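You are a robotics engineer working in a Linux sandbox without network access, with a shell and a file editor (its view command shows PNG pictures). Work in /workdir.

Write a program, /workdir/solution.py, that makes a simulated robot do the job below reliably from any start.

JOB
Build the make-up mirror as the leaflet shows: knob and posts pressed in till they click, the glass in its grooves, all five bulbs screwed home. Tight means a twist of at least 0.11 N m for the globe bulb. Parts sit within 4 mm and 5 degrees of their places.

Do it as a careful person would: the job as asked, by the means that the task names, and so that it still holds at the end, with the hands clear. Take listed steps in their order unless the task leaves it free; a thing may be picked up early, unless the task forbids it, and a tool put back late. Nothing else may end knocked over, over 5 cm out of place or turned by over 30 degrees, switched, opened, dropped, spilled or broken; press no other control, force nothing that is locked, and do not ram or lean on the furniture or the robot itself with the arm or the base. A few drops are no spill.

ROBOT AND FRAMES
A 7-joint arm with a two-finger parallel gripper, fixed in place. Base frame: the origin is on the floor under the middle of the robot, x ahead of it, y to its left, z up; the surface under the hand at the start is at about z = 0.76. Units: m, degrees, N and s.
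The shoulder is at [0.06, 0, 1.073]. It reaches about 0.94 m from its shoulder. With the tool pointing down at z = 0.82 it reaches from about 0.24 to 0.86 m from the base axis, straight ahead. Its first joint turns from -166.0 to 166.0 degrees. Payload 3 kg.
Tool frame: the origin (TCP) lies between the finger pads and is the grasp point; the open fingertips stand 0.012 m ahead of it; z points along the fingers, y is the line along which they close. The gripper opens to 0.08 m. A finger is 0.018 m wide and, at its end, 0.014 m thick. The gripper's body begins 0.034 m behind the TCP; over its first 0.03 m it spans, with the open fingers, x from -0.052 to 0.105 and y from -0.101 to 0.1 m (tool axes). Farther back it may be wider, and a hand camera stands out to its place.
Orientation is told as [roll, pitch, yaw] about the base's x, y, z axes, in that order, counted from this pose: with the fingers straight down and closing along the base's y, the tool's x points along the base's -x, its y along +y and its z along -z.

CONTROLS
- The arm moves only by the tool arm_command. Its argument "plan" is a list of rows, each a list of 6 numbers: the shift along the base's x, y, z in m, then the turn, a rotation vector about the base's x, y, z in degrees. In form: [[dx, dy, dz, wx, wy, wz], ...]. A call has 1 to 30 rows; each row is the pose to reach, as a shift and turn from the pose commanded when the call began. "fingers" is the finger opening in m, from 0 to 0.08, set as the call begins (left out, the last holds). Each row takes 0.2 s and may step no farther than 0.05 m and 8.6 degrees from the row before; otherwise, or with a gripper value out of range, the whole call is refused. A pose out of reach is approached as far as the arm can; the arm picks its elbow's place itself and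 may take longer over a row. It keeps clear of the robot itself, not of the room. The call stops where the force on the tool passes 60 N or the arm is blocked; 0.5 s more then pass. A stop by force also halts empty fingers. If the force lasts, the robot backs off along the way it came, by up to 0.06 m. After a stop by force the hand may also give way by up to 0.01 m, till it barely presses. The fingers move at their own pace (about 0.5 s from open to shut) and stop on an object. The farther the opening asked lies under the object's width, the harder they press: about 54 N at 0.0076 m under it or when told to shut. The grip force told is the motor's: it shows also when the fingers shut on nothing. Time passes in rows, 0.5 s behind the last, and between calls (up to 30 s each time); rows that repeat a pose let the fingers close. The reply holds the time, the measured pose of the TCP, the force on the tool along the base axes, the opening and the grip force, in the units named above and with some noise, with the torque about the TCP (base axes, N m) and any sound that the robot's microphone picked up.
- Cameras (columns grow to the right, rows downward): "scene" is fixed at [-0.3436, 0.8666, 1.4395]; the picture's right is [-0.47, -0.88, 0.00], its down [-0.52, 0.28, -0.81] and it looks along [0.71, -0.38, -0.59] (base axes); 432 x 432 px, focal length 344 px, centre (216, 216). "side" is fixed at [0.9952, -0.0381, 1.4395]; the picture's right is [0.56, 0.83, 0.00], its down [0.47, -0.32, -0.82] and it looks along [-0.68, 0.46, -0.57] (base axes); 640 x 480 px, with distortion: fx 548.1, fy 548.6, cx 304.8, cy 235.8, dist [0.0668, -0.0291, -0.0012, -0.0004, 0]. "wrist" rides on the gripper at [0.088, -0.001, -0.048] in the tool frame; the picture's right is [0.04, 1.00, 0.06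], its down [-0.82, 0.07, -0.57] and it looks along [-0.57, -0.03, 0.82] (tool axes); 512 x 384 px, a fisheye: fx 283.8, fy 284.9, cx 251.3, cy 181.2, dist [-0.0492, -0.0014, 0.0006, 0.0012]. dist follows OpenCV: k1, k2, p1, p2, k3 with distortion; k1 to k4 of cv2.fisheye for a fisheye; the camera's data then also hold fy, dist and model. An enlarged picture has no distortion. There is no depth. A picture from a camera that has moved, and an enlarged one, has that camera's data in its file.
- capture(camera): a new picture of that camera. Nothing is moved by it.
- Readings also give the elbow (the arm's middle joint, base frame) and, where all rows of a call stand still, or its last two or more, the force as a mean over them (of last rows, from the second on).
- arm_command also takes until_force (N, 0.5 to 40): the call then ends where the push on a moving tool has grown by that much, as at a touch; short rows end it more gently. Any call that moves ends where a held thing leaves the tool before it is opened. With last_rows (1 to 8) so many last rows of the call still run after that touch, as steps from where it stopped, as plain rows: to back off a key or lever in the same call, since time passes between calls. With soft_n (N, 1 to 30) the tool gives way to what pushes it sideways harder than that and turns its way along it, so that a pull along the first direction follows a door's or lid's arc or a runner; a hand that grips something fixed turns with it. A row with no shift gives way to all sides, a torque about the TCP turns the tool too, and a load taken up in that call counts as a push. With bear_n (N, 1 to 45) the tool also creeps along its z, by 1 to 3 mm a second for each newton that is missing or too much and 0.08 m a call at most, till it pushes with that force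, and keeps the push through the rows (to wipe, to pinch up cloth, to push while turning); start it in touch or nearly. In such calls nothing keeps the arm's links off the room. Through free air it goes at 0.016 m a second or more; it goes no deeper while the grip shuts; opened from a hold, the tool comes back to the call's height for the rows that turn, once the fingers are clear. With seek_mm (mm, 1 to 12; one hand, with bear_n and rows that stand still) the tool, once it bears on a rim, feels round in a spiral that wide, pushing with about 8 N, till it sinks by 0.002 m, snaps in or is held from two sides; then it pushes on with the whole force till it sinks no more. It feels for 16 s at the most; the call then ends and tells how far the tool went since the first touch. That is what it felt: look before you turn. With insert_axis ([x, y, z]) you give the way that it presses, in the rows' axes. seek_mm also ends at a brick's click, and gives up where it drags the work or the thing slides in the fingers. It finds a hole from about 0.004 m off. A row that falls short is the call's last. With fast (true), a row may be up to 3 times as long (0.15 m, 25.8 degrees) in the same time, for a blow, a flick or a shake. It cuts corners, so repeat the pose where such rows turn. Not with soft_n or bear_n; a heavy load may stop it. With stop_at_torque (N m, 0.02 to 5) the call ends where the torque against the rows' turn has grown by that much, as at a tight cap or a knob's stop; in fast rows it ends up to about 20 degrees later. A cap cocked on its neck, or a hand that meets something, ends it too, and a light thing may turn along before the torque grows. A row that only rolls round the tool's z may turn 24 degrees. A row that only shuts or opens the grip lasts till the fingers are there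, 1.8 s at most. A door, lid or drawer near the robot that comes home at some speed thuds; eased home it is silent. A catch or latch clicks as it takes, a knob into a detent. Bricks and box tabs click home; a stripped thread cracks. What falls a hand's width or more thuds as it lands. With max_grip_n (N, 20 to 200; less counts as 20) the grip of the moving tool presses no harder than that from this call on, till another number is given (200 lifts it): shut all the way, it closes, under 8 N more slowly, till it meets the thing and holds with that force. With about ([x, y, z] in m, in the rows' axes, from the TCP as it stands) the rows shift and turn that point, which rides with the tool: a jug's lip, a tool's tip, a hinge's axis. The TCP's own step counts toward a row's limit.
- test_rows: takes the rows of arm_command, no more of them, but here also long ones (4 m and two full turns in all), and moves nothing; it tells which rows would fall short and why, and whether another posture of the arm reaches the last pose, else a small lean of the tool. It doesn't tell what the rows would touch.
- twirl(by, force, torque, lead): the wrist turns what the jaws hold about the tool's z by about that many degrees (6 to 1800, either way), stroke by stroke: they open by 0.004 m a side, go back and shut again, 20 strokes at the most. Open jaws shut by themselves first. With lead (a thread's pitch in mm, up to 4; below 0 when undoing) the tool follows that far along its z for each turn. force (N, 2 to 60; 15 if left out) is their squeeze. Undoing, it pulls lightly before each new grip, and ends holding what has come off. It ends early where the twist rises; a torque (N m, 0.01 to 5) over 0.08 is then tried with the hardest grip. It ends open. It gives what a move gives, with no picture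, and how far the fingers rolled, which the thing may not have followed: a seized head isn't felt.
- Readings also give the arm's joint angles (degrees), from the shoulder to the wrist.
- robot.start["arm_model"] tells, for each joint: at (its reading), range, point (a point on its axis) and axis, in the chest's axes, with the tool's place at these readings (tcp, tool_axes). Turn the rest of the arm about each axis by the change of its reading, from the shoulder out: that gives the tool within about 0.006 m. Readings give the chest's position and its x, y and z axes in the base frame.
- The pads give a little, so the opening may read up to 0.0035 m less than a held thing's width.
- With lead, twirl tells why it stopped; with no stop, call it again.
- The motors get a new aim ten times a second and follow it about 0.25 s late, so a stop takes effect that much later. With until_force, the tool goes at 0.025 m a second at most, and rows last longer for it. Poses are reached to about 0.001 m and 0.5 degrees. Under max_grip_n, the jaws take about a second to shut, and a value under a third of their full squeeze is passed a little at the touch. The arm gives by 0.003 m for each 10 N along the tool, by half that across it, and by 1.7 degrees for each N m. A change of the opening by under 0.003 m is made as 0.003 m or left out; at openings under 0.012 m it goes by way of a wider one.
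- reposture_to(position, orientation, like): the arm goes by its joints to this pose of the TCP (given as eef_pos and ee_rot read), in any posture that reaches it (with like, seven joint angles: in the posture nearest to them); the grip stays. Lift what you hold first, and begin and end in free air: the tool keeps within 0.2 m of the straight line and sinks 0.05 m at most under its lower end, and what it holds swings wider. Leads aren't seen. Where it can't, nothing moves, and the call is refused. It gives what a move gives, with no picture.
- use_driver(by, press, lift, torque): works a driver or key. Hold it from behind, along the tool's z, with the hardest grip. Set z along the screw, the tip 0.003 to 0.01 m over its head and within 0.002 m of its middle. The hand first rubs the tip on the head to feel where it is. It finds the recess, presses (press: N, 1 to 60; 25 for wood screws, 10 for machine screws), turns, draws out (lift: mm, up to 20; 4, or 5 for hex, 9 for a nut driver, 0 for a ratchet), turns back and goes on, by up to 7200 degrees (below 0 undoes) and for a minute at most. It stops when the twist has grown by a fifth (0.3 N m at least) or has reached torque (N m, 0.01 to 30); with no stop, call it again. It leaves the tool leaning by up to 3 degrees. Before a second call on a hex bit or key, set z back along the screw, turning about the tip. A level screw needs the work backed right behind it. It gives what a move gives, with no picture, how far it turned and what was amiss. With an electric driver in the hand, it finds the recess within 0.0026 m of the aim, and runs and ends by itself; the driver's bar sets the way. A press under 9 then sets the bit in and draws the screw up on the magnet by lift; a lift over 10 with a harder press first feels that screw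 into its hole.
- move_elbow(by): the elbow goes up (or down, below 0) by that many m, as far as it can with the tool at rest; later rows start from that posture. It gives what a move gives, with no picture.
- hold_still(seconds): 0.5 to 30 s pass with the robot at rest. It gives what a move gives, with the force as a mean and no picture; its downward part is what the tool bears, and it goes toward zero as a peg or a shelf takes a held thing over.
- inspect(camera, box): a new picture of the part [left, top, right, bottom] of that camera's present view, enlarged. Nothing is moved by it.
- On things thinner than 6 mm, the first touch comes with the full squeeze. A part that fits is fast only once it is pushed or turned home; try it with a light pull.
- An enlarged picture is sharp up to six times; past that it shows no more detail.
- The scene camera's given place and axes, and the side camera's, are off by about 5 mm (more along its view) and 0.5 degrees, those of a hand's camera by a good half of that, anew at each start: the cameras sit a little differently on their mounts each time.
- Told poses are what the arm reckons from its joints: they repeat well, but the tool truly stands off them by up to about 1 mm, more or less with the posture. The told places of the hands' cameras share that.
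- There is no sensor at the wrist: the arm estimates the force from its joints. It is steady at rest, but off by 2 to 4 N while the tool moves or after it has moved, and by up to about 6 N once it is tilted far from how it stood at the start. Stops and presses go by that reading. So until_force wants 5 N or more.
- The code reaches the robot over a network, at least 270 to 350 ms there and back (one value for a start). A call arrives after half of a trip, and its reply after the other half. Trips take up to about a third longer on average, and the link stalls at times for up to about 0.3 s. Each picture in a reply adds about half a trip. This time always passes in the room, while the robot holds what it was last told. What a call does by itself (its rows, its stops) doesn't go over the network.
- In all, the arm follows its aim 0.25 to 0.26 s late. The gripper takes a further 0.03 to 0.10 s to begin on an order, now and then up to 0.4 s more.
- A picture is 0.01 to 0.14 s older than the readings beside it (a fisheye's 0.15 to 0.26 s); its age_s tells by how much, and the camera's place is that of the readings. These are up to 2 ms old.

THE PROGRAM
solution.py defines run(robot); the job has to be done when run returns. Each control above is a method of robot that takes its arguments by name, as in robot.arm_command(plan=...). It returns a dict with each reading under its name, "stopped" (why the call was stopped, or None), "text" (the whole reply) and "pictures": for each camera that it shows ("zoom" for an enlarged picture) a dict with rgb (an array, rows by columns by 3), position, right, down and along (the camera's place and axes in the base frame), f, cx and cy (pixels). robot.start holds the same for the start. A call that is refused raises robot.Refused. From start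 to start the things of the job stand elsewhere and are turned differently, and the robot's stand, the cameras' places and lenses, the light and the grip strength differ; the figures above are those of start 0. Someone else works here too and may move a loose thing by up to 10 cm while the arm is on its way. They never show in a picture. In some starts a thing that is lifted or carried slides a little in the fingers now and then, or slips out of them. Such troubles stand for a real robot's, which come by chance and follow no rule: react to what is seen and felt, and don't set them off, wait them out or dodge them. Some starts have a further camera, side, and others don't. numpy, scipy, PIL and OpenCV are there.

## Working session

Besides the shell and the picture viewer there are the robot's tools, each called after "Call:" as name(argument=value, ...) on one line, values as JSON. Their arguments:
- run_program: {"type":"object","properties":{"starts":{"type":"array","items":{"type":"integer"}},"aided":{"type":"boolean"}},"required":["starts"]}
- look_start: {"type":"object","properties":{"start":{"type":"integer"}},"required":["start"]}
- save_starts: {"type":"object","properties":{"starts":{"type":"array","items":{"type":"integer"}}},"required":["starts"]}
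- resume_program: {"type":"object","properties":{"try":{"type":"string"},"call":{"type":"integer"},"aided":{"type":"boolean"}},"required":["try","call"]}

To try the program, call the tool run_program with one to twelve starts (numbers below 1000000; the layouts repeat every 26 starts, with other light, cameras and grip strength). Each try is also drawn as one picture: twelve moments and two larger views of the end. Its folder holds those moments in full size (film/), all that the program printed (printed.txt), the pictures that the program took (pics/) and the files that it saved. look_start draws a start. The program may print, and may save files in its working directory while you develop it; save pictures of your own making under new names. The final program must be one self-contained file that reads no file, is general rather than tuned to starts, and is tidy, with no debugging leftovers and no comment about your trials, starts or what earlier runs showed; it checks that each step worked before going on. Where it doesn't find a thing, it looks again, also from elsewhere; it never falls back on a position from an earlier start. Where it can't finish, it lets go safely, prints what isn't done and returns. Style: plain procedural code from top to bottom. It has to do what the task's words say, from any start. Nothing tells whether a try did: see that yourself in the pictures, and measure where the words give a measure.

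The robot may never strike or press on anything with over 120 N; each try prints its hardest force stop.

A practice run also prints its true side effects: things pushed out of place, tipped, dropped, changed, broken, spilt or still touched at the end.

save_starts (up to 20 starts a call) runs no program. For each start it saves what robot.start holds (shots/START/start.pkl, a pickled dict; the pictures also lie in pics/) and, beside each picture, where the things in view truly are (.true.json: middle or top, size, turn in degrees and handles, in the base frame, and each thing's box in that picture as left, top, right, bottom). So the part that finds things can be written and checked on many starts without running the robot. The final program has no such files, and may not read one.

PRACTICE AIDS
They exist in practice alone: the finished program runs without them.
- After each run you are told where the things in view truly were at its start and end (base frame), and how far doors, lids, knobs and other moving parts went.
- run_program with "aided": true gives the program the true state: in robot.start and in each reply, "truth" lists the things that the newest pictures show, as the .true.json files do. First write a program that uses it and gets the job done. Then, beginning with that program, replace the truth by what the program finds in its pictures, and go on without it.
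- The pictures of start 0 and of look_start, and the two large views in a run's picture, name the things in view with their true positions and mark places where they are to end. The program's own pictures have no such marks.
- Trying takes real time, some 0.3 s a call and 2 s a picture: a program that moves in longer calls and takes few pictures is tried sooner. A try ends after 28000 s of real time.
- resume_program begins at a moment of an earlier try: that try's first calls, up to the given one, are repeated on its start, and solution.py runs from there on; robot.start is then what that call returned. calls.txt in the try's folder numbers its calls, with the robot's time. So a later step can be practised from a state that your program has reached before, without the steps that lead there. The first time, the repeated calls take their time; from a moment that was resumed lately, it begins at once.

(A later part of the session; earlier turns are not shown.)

View /workdir/tmp/a.png

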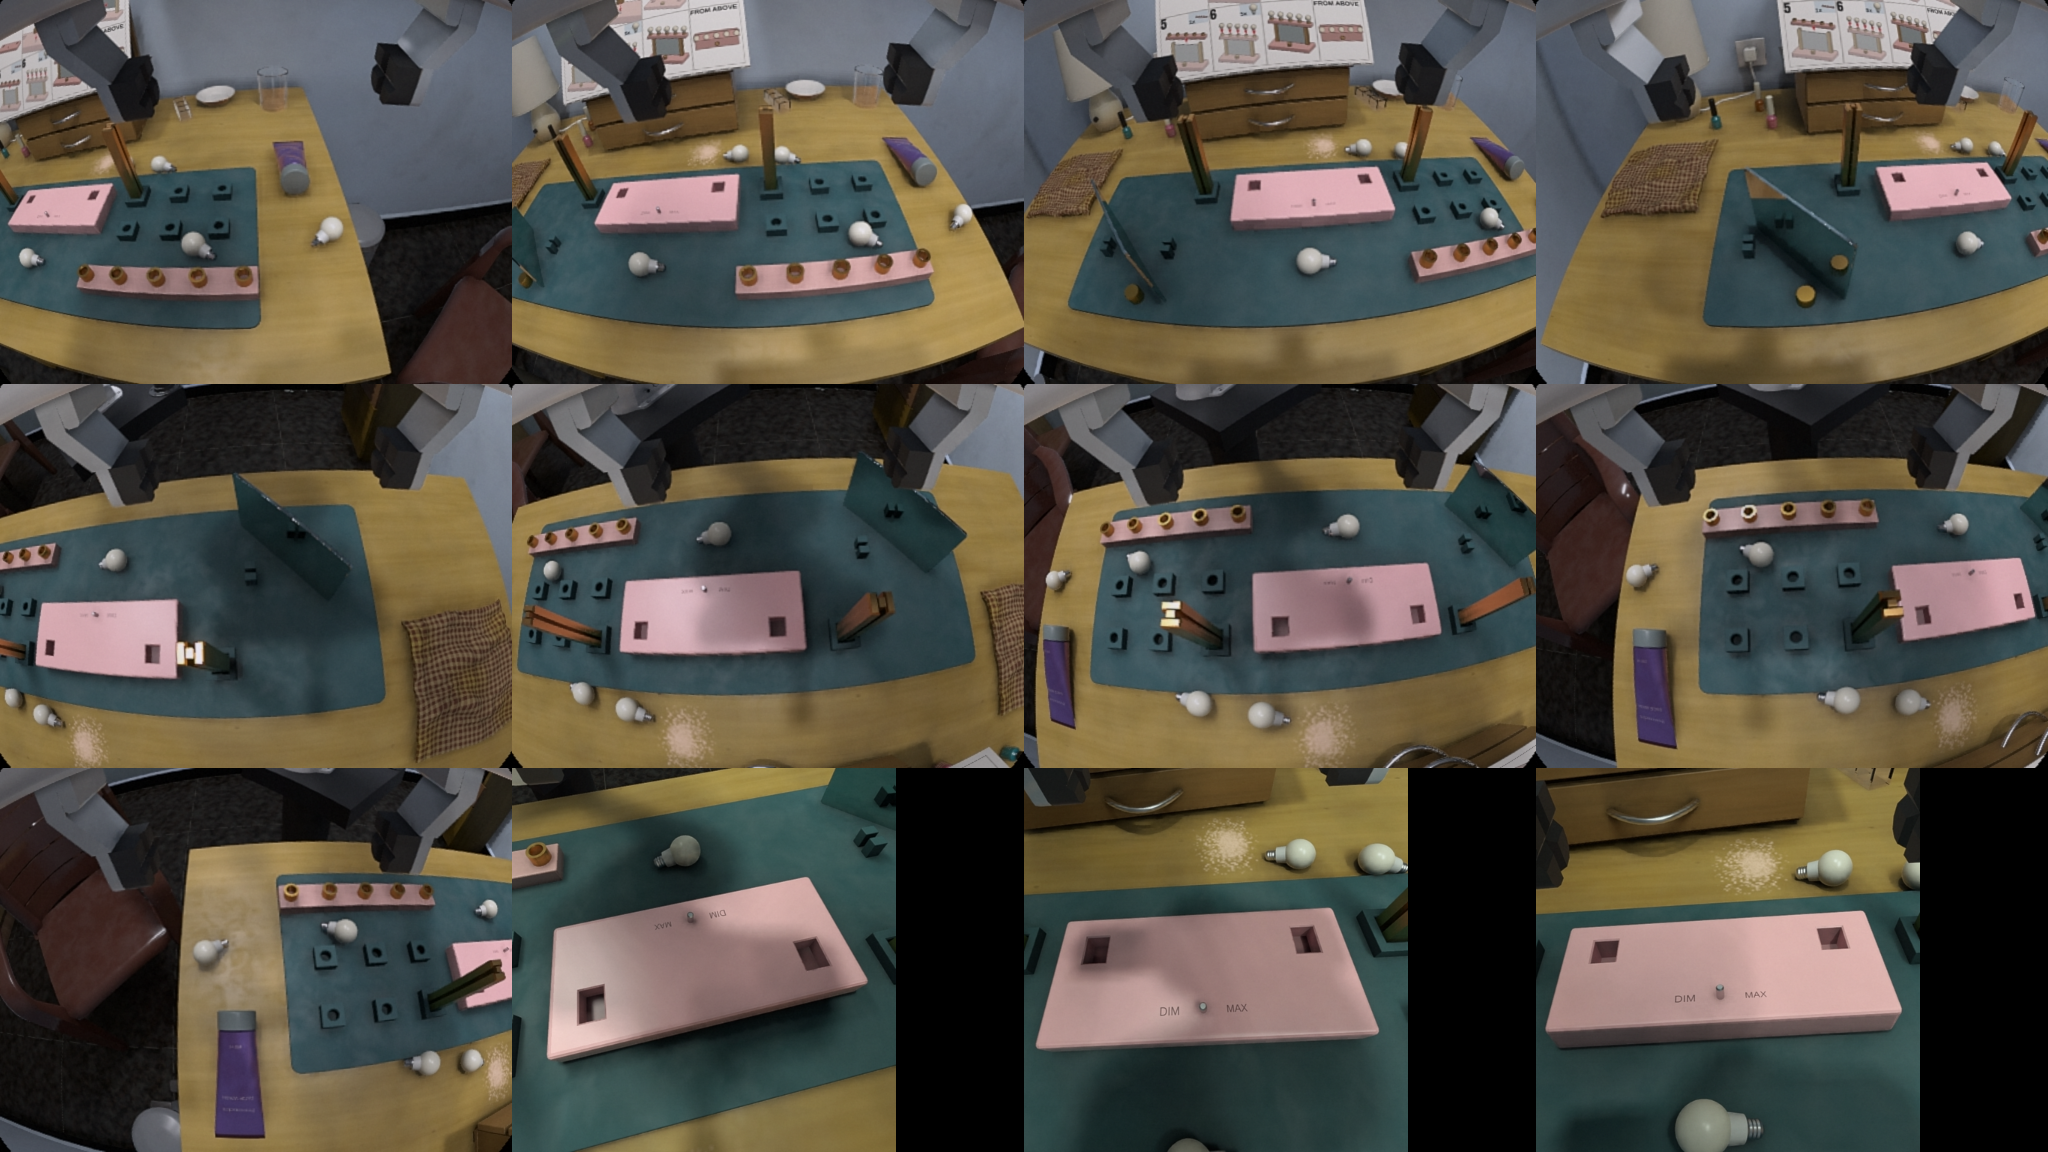

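Call:
run_program(starts=[0,1,2,3,4,7,10,11,13,17,18], aided=true)

```text
start 0: the program ran to its end; ended at 74 s after 47 calls; force stops 0; side effects: none; picture: runs/011_start0/film.png
truly, at the start (base frame, m): mirror base middle [0.34, 0.526, 0.786], turned -47.0 degrees; mirror glass middle [0.101, 0.667, 0.826], turned 51.0 degrees; bulb rail middle [0.412, 0.242, 0.784], turned -47.0 degrees; dimmer knob middle [0.164, 0.441, 0.775], turned 81.0 degrees; grooved post middle [0.243, 0.675, 0.843], turned -41.0 degrees; grooved post middle [0.483, 0.421, 0.843], turned 133.0 degrees; globe bulb middle [0.532, 0.252, 0.796], turned 168.0 degrees; globe bulb middle [0.559, 0.185, 0.776], turned 77.0 degrees; globe bulb middle [0.237, 0.359, 0.779], turned -91.0 degrees; globe bulb middle [0.556, 0.329, 0.779], turned 99.0 degrees; globe bulb middle [0.557, 0.414, 0.779], turned 153.0 degrees; face wash tube cap middle [0.692, 0.23, 0.792], turned 132.0 degrees; teal work board middle [0.305, 0.493, 0.774], turned -47.0 degrees; face wash tube middle [0.753, 0.284, 0.776], turned 132.0 degrees
truly, at the end (base frame, m): mirror base middle [0.34, 0.526, 0.786], turned -47.0 degrees; mirror glass middle [0.101, 0.667, 0.826], turned 51.0 degrees; bulb rail middle [0.412, 0.242, 0.784], turned -47.0 degrees; dimmer knob middle [0.164, 0.441, 0.775], turned 81.0 degrees; grooved post middle [0.243, 0.675, 0.843], turned -41.0 degrees; grooved post middle [0.483, 0.421, 0.843], turned 133.0 degrees; globe bulb middle [0.532, 0.252, 0.796], turned 168.0 degrees; globe bulb middle [0.559, 0.185, 0.776], turned 77.0 degrees; globe bulb middle [0.237, 0.359, 0.779], turned -91.0 degrees; globe bulb middle [0.556, 0.329, 0.779], turned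 99.0 degrees; globe bulb middle [0.557, 0.414, 0.779], turned 153.0 degrees; teal work board middle [0.305, 0.493, 0.774], turned -47.0 degrees; make-up mirror leaflet middle [0.515, 0.798, 1.053], turned -58.0 degrees; upper vanity chest drawer middle [0.519, 0.8, 0.865], slid to 0.0 (shut 0.0, open 0.15); lower vanity chest drawer middle [0.519, 0.8, 0.794], slid to 0.0 (shut 0.0, open 0.15); vanity chest middle [0.544, 0.816, 0.945], turned 32.0 degrees
truly, parts that move: upper vanity chest drawer slides from 0 (shut) to 150 (open) mm: 0 at the start, 0 to 0 on the way, 0 at the end; lower vanity chest drawer slides from 0 (shut) to 150 (open) mm: 0 at the start, 0 to 0 on the way, 0 at the end; swing mirror turns from -15 (shut) to 18 (open) degrees: 0 at the start, 0 to 0 on the way, 0 at the end
66.26048564910889

start 1: the program ran to its end; ended at 67 s after 47 calls; force stops 0; side effects: none; picture: runs/011_start1/film.png
truly, at the start (base frame, m): mirror base middle [0.474, 0.57, 0.787], turned -51.0 degrees; mirror glass middle [0.223, 0.718, 0.827], turned 94.0 degrees; bulb rail middle [0.524, 0.28, 0.785], turned -51.0 degrees; dimmer knob middle [0.364, 0.403, 0.776], turned 134.0 degrees; grooved post middle [0.389, 0.727, 0.845], turned 129.0 degrees; grooved post middle [0.609, 0.453, 0.845], turned 129.0 degrees; globe bulb middle [0.682, 0.201, 0.775], turned 44.0 degrees; globe bulb middle [0.508, 0.196, 0.777], turned -41.0 degrees; globe bulb middle [0.549, 0.399, 0.797], turned -51.0 degrees; globe bulb middle [0.79, 0.46, 0.775], turned -155.0 degrees; globe bulb middle [0.683, 0.428, 0.781], turned 114.0 degrees
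truly, at the end (base frame, m): mirror base middle [0.474, 0.57, 0.787], turned -51.0 degrees; mirror glass middle [0.223, 0.718, 0.827], turned 94.0 degrees; bulb rail middle [0.524, 0.28, 0.785], turned -51.0 degrees; dimmer knob middle [0.364, 0.403, 0.776], turned 134.0 degrees; grooved post middle [0.389, 0.727, 0.845], turned 129.0 degrees; grooved post middle [0.609, 0.453, 0.845], turned 129.0 degrees; globe bulb middle [0.682, 0.201, 0.775], turned 44.0 degrees; globe bulb middle [0.508, 0.196, 0.777], turned -41.0 degrees; globe bulb middle [0.549, 0.399, 0.797], turned -51.0 degrees; globe bulb middle [0.79, 0.46, 0.775], turned -155.0 degrees; globe bulb middle [0.683, 0.428, 0.781], turned 114.0 degrees; teal work board middle [0.436, 0.54, 0.775], turned -51.0 degrees; make-up mirror leaflet middle [0.698, 0.797, 1.054], turned -56.0 degrees; upper vanity chest drawer middle [0.701, 0.799, 0.866], slid to 0.0 (shut 0.0, open 0.15); lower vanity chest drawer middle [0.701, 0.799, 0.795], slid to 0.0 (shut 0.0, open 0.15); vanity chest middle [0.725, 0.815, 0.946], turned 34.0 degrees
truly, parts that move: upper vanity chest drawer slides from 0 (shut) to 150 (open) mm: 0 at the start, 0 to 0 on the way, 0 at the end; lower vanity chest drawer slides from 0 (shut) to 150 (open) mm: 0 at the start, 0 to 0 on the way, 0 at the end; swing mirror turns from -15 (shut) to 18 (open) degrees: 0 at the start, 0 to 0 on the way, 0 at the end
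63.92010855674744

start 2: the program ran to its end; ended at 73 s after 48 calls; force stops 0; side effects: none; picture: runs/011_start2/film.png
truly, at the start (base frame, m): mirror base middle [0.329, 0.584, 0.788], turned -41.0 degrees; mirror glass middle [0.03, 0.705, 0.83], turned 6.0 degrees; bulb rail middle [0.431, 0.296, 0.786], turned -41.0 degrees; dimmer knob middle [0.154, 0.58, 0.777], turned -128.0 degrees; grooved post middle [0.214, 0.73, 0.848], turned 139.0 degrees; grooved post middle [0.488, 0.488, 0.848], turned 139.0 degrees; globe bulb middle [0.493, 0.309, 0.782], turned -160.0 degrees; globe bulb middle [0.495, 0.37, 0.799], turned -41.0 degrees; globe bulb middle [0.214, 0.485, 0.782], turned 125.0 degrees; globe bulb middle [0.585, 0.348, 0.789], turned -62.0 degrees; globe bulb middle [0.548, 0.558, 0.776], turned 136.0 degrees; teal work board middle [0.296, 0.546, 0.776], turned -41.0 degrees
truly, at the end (base frame, m): mirror base middle [0.329, 0.584, 0.788], turned -41.0 degrees; mirror glass middle [0.03, 0.705, 0.83], turned 6.0 degrees; bulb rail middle [0.431, 0.296, 0.786], turned -41.0 degrees; dimmer knob middle [0.154, 0.58, 0.777], turned -128.0 degrees; grooved post middle [0.214, 0.73, 0.848], turned 139.0 degrees; grooved post middle [0.488, 0.488, 0.848], turned 139.0 degrees; globe bulb middle [0.493, 0.309, 0.782], turned -160.0 degrees; globe bulb middle [0.495, 0.37, 0.799], turned -41.0 degrees; globe bulb middle [0.214, 0.485, 0.782], turned 125.0 degrees; globe bulb middle [0.585, 0.348, 0.789], turned -62.0 degrees; globe bulb middle [0.548, 0.558, 0.776], turned 136.0 degrees; teal work board middle [0.296, 0.546, 0.776], turned -41.0 degrees; make-up mirror leaflet middle [0.489, 0.847, 1.054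], turned -43.0 degrees; upper vanity chest drawer middle [0.492, 0.85, 0.866], slid to -0.0 (shut 0.0, open 0.15); lower vanity chest drawer middle [0.492, 0.85, 0.795], slid to 0.0 (shut 0.0, open 0.15); vanity chest middle [0.512, 0.872, 0.946], turned 47.0 degrees
truly, parts that move: upper vanity chest drawer slides from 0 (shut) to 150 (open) mm: -0 at the start, -0 to -0 on the way, -0 at the end; lower vanity chest drawer slides from 0 (shut) to 150 (open) mm: 0 at the start, 0 to 0 on the way, 0 at the end; swing mirror turns from -15 (shut) to 18 (open) degrees: 0 at the start, 0 to 0 on the way, 0 at the end
66.40239071846008

start 3: the program ran to its end; ended at 72 s after 47 calls; force stops 0; side effects: none; picture: runs/011_start3/film.png
truly, at the start (base frame, m): mirror base middle [0.242, 0.6, 0.784], turned -44.0 degrees; mirror glass middle [-0.003, 0.722, 0.824], turned -110.0 degrees; bulb rail middle [0.327, 0.321, 0.782], turned -44.0 degrees; dimmer knob middle [0.047, 0.624, 0.773], turned 16.0 degrees; grooved post middle [0.139, 0.744, 0.841], turned 136.0 degrees; grooved post middle [0.39, 0.502, 0.841], turned -44.0 degrees; globe bulb middle [0.502, 0.3, 0.776], turned -48.0 degrees; globe bulb middle [0.392, 0.389, 0.794], turned -44.0 degrees; globe bulb middle [0.095, 0.537, 0.778], turned -172.0 degrees; globe bulb middle [0.554, 0.354, 0.776], turned -70.0 degrees; globe bulb middle [0.411, 0.633, 0.772], turned -8.0 degrees; teal work board middle [0.209, 0.565, 0.773], turned -44.0 degrees
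truly, at the end (base frame, m): mirror base middle [0.242, 0.6, 0.784], turned -44.0 degrees; mirror glass middle [-0.003, 0.722, 0.824], turned -110.0 degrees; bulb rail middle [0.327, 0.321, 0.782], turned -44.0 degrees; dimmer knob middle [0.047, 0.624, 0.773], turned 16.0 degrees; grooved post middle [0.139, 0.744, 0.841], turned 136.0 degrees; grooved post middle [0.39, 0.502, 0.841], turned -44.0 degrees; globe bulb middle [0.502, 0.3, 0.776], turned -48.0 degrees; globe bulb middle [0.392, 0.389, 0.794], turned -44.0 degrees; globe bulb middle [0.095, 0.537, 0.778], turned -172.0 degrees; globe bulb middle [0.554, 0.354, 0.776], turned -70.0 degrees; globe bulb middle [0.411, 0.633, 0.772], turned -8.0 degrees; teal work board middle [0.209, 0.565, 0.773], turned -44.0 degrees; make-up mirror leaflet middle [0.417, 0.865, 1.051], turned -42.0 degrees; upper vanity chest drawer middle [0.419, 0.868, 0.864], slid to 0.0 (shut 0.0, open 0.15); hand cream tube middle [0.479, 0.813, 0.79], turned 48.0 degrees; lower vanity chest drawer middle [0.419, 0.868, 0.793], slid to 0.0 (shut 0.0, open 0.15)
truly, parts that move: upper vanity chest drawer slides from 0 (shut) to 150 (open) mm: 0 at the start, 0 to 0 on the way, 0 at the end; lower vanity chest drawer slides from 0 (shut) to 150 (open) mm: 0 at the start, 0 to 0 on the way, 0 at the end; swing mirror turns from -15 (shut) to 18 (open) degrees: 0 at the start, 0 to 0 on the way, 0 at the end
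62.67412757873535

start 4: the program ran to its end; ended at 71 s after 47 calls; force stops 0; side effects: none; picture: runs/011_start4/film.png
truly, at the start (base frame, m): mirror base middle [0.683, 0.101, 0.791], turned -89.0 degrees; mirror glass middle [0.585, 0.392, 0.832], turned -179.0 degrees; bulb rail middle [0.54, -0.162, 0.789], turned -89.0 degrees; dimmer knob middle [0.626, 0.317, 0.78], turned 164.0 degrees; grooved post middle [0.713, 0.28, 0.85], turned 91.0 degrees; grooved post middle [0.717, -0.077, 0.85], turned 91.0 degrees; globe bulb middle [0.624, -0.204, 0.785], turned -174.0 degrees; globe bulb middle [0.497, 0.068, 0.785], turned -73.0 degrees; globe bulb middle [0.573, 0.074, 0.785], turned 141.0 degrees; globe bulb middle [0.678, -0.238, 0.785], turned 101.0 degrees; globe bulb middle [0.758, -0.129, 0.785], turned -90.0 degrees
truly, at the end (base frame, m): mirror base middle [0.683, 0.101, 0.791], turned -89.0 degrees; mirror glass middle [0.585, 0.392, 0.832], turned -179.0 degrees; bulb rail middle [0.54, -0.162, 0.789], turned -89.0 degrees; dimmer knob middle [0.626, 0.317, 0.78], turned 164.0 degrees; grooved post middle [0.713, 0.28, 0.85], turned 91.0 degrees; grooved post middle [0.717, -0.077, 0.85], turned 91.0 degrees; globe bulb middle [0.624, -0.204, 0.785], turned -174.0 degrees; globe bulb middle [0.497, 0.068, 0.785], turned -73.0 degrees; globe bulb middle [0.573, 0.074, 0.785], turned 141.0 degrees; globe bulb middle [0.678, -0.238, 0.785], turned 101.0 degrees; globe bulb middle [0.758, -0.129, 0.785], turned -90.0 degrees; teal work board middle [0.633, 0.101, 0.779], turned -89.0 degrees; make-up mirror leaflet middle [0.922, 0.175, 1.057], turned -89.0 degrees; upper vanity chest drawer middle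 [0.926, 0.175, 0.87], slid to 0.0 (shut 0.0, open 0.15); lower vanity chest drawer middle [0.926, 0.175, 0.799], slid to 0.0 (shut 0.0, open 0.15); vanity chest middle [0.956, 0.176, 0.95], turned 1.0 degrees
truly, parts that move: upper vanity chest drawer slides from 0 (shut) to 150 (open) mm: 0 at the start, 0 to 0 on the way, 0 at the end; swing mirror turns from -15 (shut) to 18 (open) degrees: 0 at the start, 0 to 0 on the way, 0 at the end; lower vanity chest drawer slides from 0 (shut) to 150 (open) mm: 0 at the start, 0 to 0 on the way, 0 at the end
69.17948174476624

start 7: the program ran to its end; ended at 74 s after 47 calls; force stops 0; side effects: none; picture: runs/011_start7/film.png
truly, at the start (base frame, m): mirror base middle [0.362, 0.571, 0.788], turned -48.0 degrees; mirror glass middle [0.098, 0.733, 0.83], turned -86.0 degrees; bulb rail middle [0.428, 0.272, 0.786], turned -48.0 degrees; dimmer knob middle [0.325, 0.47, 0.776], turned -18.0 degrees; grooved post middle [0.266, 0.73, 0.848], turned 132.0 degrees; grooved post middle [0.508, 0.457, 0.848], turned 132.0 degrees; globe bulb middle [0.437, 0.18, 0.781], turned -45.0 degrees; globe bulb middle [0.501, 0.338, 0.799], turned -48.0 degrees; globe bulb middle [0.449, 0.397, 0.799], turned -48.0 degrees; globe bulb middle [0.596, 0.309, 0.787], turned -111.0 degrees; globe bulb middle [0.586, 0.428, 0.781], turned 123.0 degrees; teal work board middle [0.324, 0.538, 0.776], turned -48.0 degrees; make-up mirror leaflet middle [0.524, 0.814, 1.054], turned -51.0 degrees
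truly, at the end (base frame, m): mirror base middle [0.362, 0.571, 0.788], turned -48.0 degrees; mirror glass middle [0.098, 0.733, 0.83], turned -86.0 degrees; bulb rail middle [0.428, 0.272, 0.786], turned -48.0 degrees; dimmer knob middle [0.325, 0.47, 0.776], turned -18.0 degrees; grooved post middle [0.266, 0.73, 0.848], turned 132.0 degrees; grooved post middle [0.508, 0.457, 0.848], turned 132.0 degrees; globe bulb middle [0.437, 0.18, 0.781], turned -45.0 degrees; globe bulb middle [0.501, 0.338, 0.799], turned -48.0 degrees; globe bulb middle [0.449, 0.397, 0.799], turned -48.0 degrees; globe bulb middle [0.596, 0.309, 0.787], turned -111.0 degrees; globe bulb middle [0.586, 0.428, 0.781], turned 123.0 degrees; teal work board middle [0.324, 0.538, 0.776], turned -48.0 degrees; make-up mirror leaflet middle [0.524, 0.814, 1.054], turned -51.0 degrees; upper vanity chest drawer middle [0.527, 0.817, 0.866], slid to 0.0 (shut 0.0, open 0.15); lower vanity chest drawer middle [0.527, 0.817, 0.795], slid to 0.0 (shut 0.0, open 0.15); vanity chest middle [0.55, 0.835, 0.946], turned 39.0 degrees
truly, parts that move: upper vanity chest drawer slides from 0 (shut) to 150 (open) mm: 0 at the start, 0 to 0 on the way, 0 at the end; lower vanity chest drawer slides from 0 (shut) to 150 (open) mm: 0 at the start, 0 to 0 on the way, 0 at the end; swing mirror turns from -15 (shut) to 18 (open) degrees: 0 at the start, 0 to 0 on the way, 0 at the end
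69.98068642616272

start 10: the program ran to its end; ended at 71 s after 47 calls; force stops 0; side effects: none; picture: runs/011_start10/film.png
truly, at the start (base frame, m): mirror base middle [0.362, 0.486, 0.776], turned -45.0 degrees; mirror glass middle [0.107, 0.607, 0.815], turned -119.0 degrees; bulb rail middle [0.439, 0.209, 0.774], turned -45.0 degrees; dimmer knob middle [0.054, 0.577, 0.765], turned 60.0 degrees; grooved post middle [0.264, 0.63, 0.832], turned 135.0 degrees; grooved post middle [0.505, 0.387, 0.832], turned 135.0 degrees; globe bulb middle [0.452, 0.108, 0.766], turned 6.0 degrees; globe bulb middle [0.504, 0.275, 0.786], turned -45.0 degrees; globe bulb middle [0.185, 0.405, 0.77], turned 137.0 degrees; globe bulb middle [0.675, 0.275, 0.77], turned 23.0 degrees; globe bulb middle [0.597, 0.368, 0.77], turned -174.0 degrees; teal work board middle [0.328, 0.453, 0.765], turned -45.0 degrees; face wash tube cap middle [0.696, 0.195, 0.783], turned 133.0 degrees; face wash tube middle [0.756, 0.251, 0.767], turned 133.0 degrees
truly, at the end (base frame, m): mirror base middle [0.362, 0.486, 0.776], turned -45.0 degrees; mirror glass middle [0.107, 0.607, 0.815], turned -119.0 degrees; bulb rail middle [0.439, 0.209, 0.774], turned -45.0 degrees; dimmer knob middle [0.054, 0.577, 0.765], turned 60.0 degrees; grooved post middle [0.264, 0.63, 0.832], turned 135.0 degrees; grooved post middle [0.505, 0.387, 0.832], turned 135.0 degrees; globe bulb middle [0.452, 0.108, 0.766], turned 6.0 degrees; globe bulb middle [0.504, 0.275, 0.786], turned -45.0 degrees; globe bulb middle [0.185, 0.405, 0.77], turned 137.0 degrees; globe bulb middle [0.675, 0.275, 0.77], turned 23.0 degrees; globe bulb middle [0.597, 0.368, 0.77], turned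 -174.0 degrees; teal work board middle [0.328, 0.453, 0.765], turned -45.0 degrees; make-up mirror leaflet middle [0.531, 0.743, 1.043], turned -57.0 degrees; upper vanity chest drawer middle [0.534, 0.746, 0.856], slid to 0.0 (shut 0.0, open 0.15); lower vanity chest drawer middle [0.534, 0.746, 0.785], slid to 0.0 (shut 0.0, open 0.15); vanity chest middle [0.559, 0.762, 0.936], turned 33.0 degrees
truly, parts that move: upper vanity chest drawer slides from 0 (shut) to 150 (open) mm: 0 at the start, 0 to 0 on the way, 0 at the end; lower vanity chest drawer slides from 0 (shut) to 150 (open) mm: 0 at the start, 0 to 0 on the way, 0 at the end; swing mirror turns from -15 (shut) to 18 (open) degrees: 0 at the start, 0 to 0 on the way, 0 at the end
64.35966658592224

start 11: the program ran to its end; ended at 71 s after 47 calls; force stops 0; side effects: none; picture: runs/011_start11/film.png
truly, at the start (base frame, m): mirror base middle [0.318, 0.537, 0.778], turned -43.0 degrees; mirror glass middle [0.04, 0.656, 0.819], turned 26.0 degrees; bulb rail middle [0.41, 0.251, 0.776], turned -43.0 degrees; dimmer knob middle [0.079, 0.707, 0.767], turned 65.0 degrees; grooved post middle [0.209, 0.683, 0.837], turned 137.0 degrees; grooved post middle [0.471, 0.439, 0.837], turned 137.0 degrees; globe bulb middle [0.464, 0.096, 0.766], turned -103.0 degrees; globe bulb middle [0.475, 0.323, 0.789], turned -43.0 degrees; globe bulb middle [0.216, 0.431, 0.772], turned -131.0 degrees; globe bulb middle [0.538, 0.344, 0.772], turned 128.0 degrees; globe bulb middle [0.361, 0.674, 0.766], turned 165.0 degrees; teal work board middle [0.284, 0.501, 0.766], turned -43.0 degrees; face wash tube cap middle [0.669, 0.248, 0.783], turned 135.0 degrees; face wash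 tube middle [0.726, 0.304, 0.768], turned 135.0 degrees
truly, at the end (base frame, m): mirror base middle [0.318, 0.537, 0.778], turned -43.0 degrees; mirror glass middle [0.04, 0.656, 0.819], turned 26.0 degrees; bulb rail middle [0.41, 0.251, 0.776], turned -43.0 degrees; dimmer knob middle [0.079, 0.707, 0.767], turned 65.0 degrees; grooved post middle [0.209, 0.683, 0.837], turned 137.0 degrees; grooved post middle [0.471, 0.439, 0.837], turned 137.0 degrees; globe bulb middle [0.464, 0.096, 0.766], turned -103.0 degrees; globe bulb middle [0.475, 0.323, 0.789], turned -43.0 degrees; globe bulb middle [0.216, 0.431, 0.772], turned -131.0 degrees; globe bulb middle [0.538, 0.344, 0.772], turned 128.0 degrees; globe bulb middle [0.361, 0.674, 0.766], turned 165.0 degrees; teal work board middle [0.284, 0.501, 0.766], turned -43.0 degrees; make-up mirror leaflet middle [0.455, 0.788, 1.045], turned -50.0 degrees; upper vanity chest drawer middle [0.458, 0.791, 0.857], slid to 0.0 (shut 0.0, open 0.15); lower vanity chest drawer middle [0.458, 0.791, 0.786], slid to 0.0 (shut 0.0, open 0.15); vanity chest middle [0.481, 0.809, 0.937], turned 40.0 degrees
truly, parts that move: upper vanity chest drawer slides from 0 (shut) to 150 (open) mm: 0 at the start, 0 to 0 on the way, 0 at the end; swing mirror turns from -15 (shut) to 18 (open) degrees: 0 at the start, 0 to 0 on the way, 0 at the end; lower vanity chest drawer slides from 0 (shut) to 150 (open) mm: 0 at the start, 0 to 0 on the way, 0 at the end
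68.62704873085022

start 13: the program ran to its end; ended at 72 s after 47 calls; force stops 0; side effects: none; picture: runs/011_start13/film.png
truly, at the start (base frame, m): mirror base middle [0.22, 0.635, 0.79], turned -44.0 degrees; mirror glass middle [-0.028, 0.752, 0.83], turned 48.0 degrees; bulb rail middle [0.303, 0.357, 0.788], turned -44.0 degrees; dimmer knob middle [-0.003, 0.65, 0.78], turned 128.0 degrees; grooved post middle [0.119, 0.779, 0.847], turned 136.0 degrees; grooved post middle [0.366, 0.537, 0.847], turned -134.0 degrees; globe bulb middle [0.385, 0.334, 0.784], turned -159.0 degrees; globe bulb middle [0.367, 0.424, 0.801], turned -44.0 degrees; globe bulb middle [0.16, 0.529, 0.784], turned -7.0 degrees; globe bulb middle [0.501, 0.381, 0.784], turned 39.0 degrees; globe bulb middle [0.477, 0.547, 0.78], turned 129.0 degrees; teal work board middle [0.187, 0.601, 0.779], turned -44.0 degrees; remover pad middle [0.24, 0.697, 0.771], its own corners [[0.253, 0.72, 0.771], [0.218, 0.71, 0.771], [0.227, 0.675, 0.771], [0.263, 0.684, 0.771]], 100% lying open
truly, at the end (base frame, m): mirror base middle [0.22, 0.635, 0.79], turned -44.0 degrees; mirror glass middle [-0.028, 0.752, 0.83], turned 48.0 degrees; bulb rail middle [0.303, 0.357, 0.788], turned -44.0 degrees; dimmer knob middle [-0.003, 0.65, 0.78], turned 128.0 degrees; grooved post middle [0.119, 0.779, 0.847], turned 136.0 degrees; grooved post middle [0.366, 0.537, 0.847], turned -134.0 degrees; globe bulb middle [0.385, 0.334, 0.784], turned -159.0 degrees; globe bulb middle [0.367, 0.424, 0.801], turned -44.0 degrees; globe bulb middle [0.16, 0.529, 0.784], turned -7.0 degrees; globe bulb middle [0.501, 0.381, 0.784], turned 39.0 degrees; globe bulb middle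 [0.477, 0.547, 0.78], turned 129.0 degrees; remover pad middle [0.24, 0.697, 0.771], its own corners [[0.253, 0.72, 0.771], [0.218, 0.71, 0.771], [0.227, 0.675, 0.771], [0.263, 0.684, 0.771]], 100% lying open; teal work board middle [0.187, 0.601, 0.779], turned -44.0 degrees; make-up mirror leaflet middle [0.38, 0.887, 1.058], turned -39.0 degrees; upper vanity chest drawer middle [0.382, 0.89, 0.87], slid to 0.0 (shut 0.0, open 0.15); lower vanity chest drawer middle [0.382, 0.89, 0.799], slid to 0.0 (shut 0.0, open 0.15)
truly, parts that move: upper vanity chest drawer slides from 0 (shut) to 150 (open) mm: 0 at the start, 0 to 0 on the way, 0 at the end; lower vanity chest drawer slides from 0 (shut) to 150 (open) mm: 0 at the start, 0 to 0 on the way, 0 at the end; swing mirror turns from -15 (shut) to 18 (open) degrees: 0 at the start, 0 to 0 on the way, 0 at the end
69.66606998443604

start 17: the program ran to its end; ended at 70 s after 47 calls; force stops 0; side effects: none; picture: runs/011_start17/film.png
truly, at the start (base frame, m): mirror base middle [0.309, 0.643, 0.791], turned -43.0 degrees; mirror glass middle [0.038, 0.774, 0.832], turned -76.0 degrees; bulb rail middle [0.399, 0.36, 0.789], turned -43.0 degrees; dimmer knob middle [0.08, 0.592, 0.78], turned 121.0 degrees; grooved post middle [0.202, 0.788, 0.85], turned 139.0 degrees; grooved post middle [0.461, 0.546, 0.85], turned 137.0 degrees; globe bulb middle [0.496, 0.365, 0.799], turned -45.0 degrees; globe bulb middle [0.464, 0.431, 0.802], turned -43.0 degrees; globe bulb middle [0.586, 0.325, 0.779], turned -44.0 degrees; globe bulb middle [0.657, 0.504, 0.779], turned -15.0 degrees; globe bulb middle [0.509, 0.618, 0.781], turned 156.0 degrees; face wash tube cap middle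 [0.663, 0.357, 0.795], turned 135.0 degrees
truly, at the end (base frame, m): mirror base middle [0.309, 0.643, 0.791], turned -43.0 degrees; mirror glass middle [0.038, 0.774, 0.832], turned -76.0 degrees; bulb rail middle [0.399, 0.36, 0.789], turned -43.0 degrees; dimmer knob middle [0.08, 0.592, 0.78], turned 121.0 degrees; grooved post middle [0.202, 0.788, 0.85], turned 139.0 degrees; grooved post middle [0.461, 0.546, 0.85], turned 137.0 degrees; globe bulb middle [0.496, 0.365, 0.799], turned -45.0 degrees; globe bulb middle [0.464, 0.431, 0.802], turned -43.0 degrees; globe bulb middle [0.586, 0.325, 0.779], turned -44.0 degrees; globe bulb middle [0.657, 0.504, 0.779], turned -15.0 degrees; globe bulb middle [0.509, 0.618, 0.781], turned 156.0 degrees; teal work board middle [0.275, 0.607, 0.78], turned -43.0 degrees; make-up mirror leaflet middle [0.477, 0.896, 1.058], turned -48.0 degrees; upper vanity chest drawer middle [0.48, 0.899, 0.87], slid to 0.0 (shut 0.0, open 0.15); lower vanity chest drawer middle [0.48, 0.899, 0.799], slid to 0.0 (shut 0.0, open 0.15); vanity chest middle [0.502, 0.919, 0.95], turned 42.0 degrees
truly, parts that move: upper vanity chest drawer slides from 0 (shut) to 150 (open) mm: 0 at the start, 0 to 0 on the way, 0 at the end; lower vanity chest drawer slides from 0 (shut) to 150 (open) mm: 0 at the start, 0 to 0 on the way, 0 at the end; swing mirror turns from -15 (shut) to 18 (open) degrees: 0 at the start, 0 to 0 on the way, 0 at the end
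63.0712525844574

start 18: the program ran to its end; ended at 70 s after 47 calls; force stops 0; side effects: none; picture: runs/011_start18/film.png
truly, at the start (base frame, m): mirror base middle [0.446, 0.542, 0.777], turned -48.0 degrees; mirror glass middle [0.195, 0.667, 0.819], turned -126.0 degrees; bulb rail middle [0.512, 0.242, 0.775], turned -48.0 degrees; dimmer knob middle [0.153, 0.676, 0.765], turned -49.0 degrees; grooved post middle [0.349, 0.701, 0.837], turned 132.0 degrees; grooved post middle [0.592, 0.427, 0.837], turned 132.0 degrees; globe bulb middle [0.634, 0.129, 0.764], turned 30.0 degrees; globe bulb middle [0.335, 0.382, 0.77], turned -131.0 degrees; globe bulb middle [0.292, 0.443, 0.77], turned 5.0 degrees; globe bulb middle [0.75, 0.294, 0.77], turned -86.0 degrees; globe bulb middle [0.694, 0.409, 0.77], turned 75.0 degrees
truly, at the end (base frame, m): mirror base middle [0.446, 0.542, 0.777], turned -48.0 degrees; mirror glass middle [0.195, 0.667, 0.819], turned -126.0 degrees; bulb rail middle [0.512, 0.242, 0.775], turned -48.0 degrees; dimmer knob middle [0.153, 0.676, 0.765], turned -49.0 degrees; grooved post middle [0.349, 0.701, 0.837], turned 132.0 degrees; grooved post middle [0.592, 0.427, 0.837], turned 132.0 degrees; globe bulb middle [0.634, 0.129, 0.764], turned 30.0 degrees; globe bulb middle [0.335, 0.382, 0.77], turned -131.0 degrees; globe bulb middle [0.292, 0.443, 0.77], turned 5.0 degrees; globe bulb middle [0.75, 0.294, 0.77], turned -86.0 degrees; globe bulb middle [0.694, 0.409, 0.77], turned 75.0 degrees; teal work board middle [0.408, 0.508, 0.765], turned -48.0 degrees; remover pad middle [0.471, 0.592, 0.756], its own corners [[0.487, 0.613, 0.756], [0.45, 0.607, 0.756], [0.455, 0.571, 0.756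], [0.492, 0.577, 0.756]], 100% lying open; make-up mirror leaflet middle [0.661, 0.813, 1.043], turned -50.0 degrees; upper vanity chest drawer middle [0.664, 0.816, 0.855], slid to 0.0 (shut 0.0, open 0.15); lower vanity chest drawer middle [0.664, 0.816, 0.784], slid to 0.0 (shut 0.0, open 0.15)
truly, parts that move: upper vanity chest drawer slides from 0 (shut) to 150 (open) mm: 0 at the start, 0 to 0 on the way, 0 at the end; lower vanity chest drawer slides from 0 (shut) to 150 (open) mm: 0 at the start, 0 to 0 on the way, 0 at the end
65.99232411384583
```

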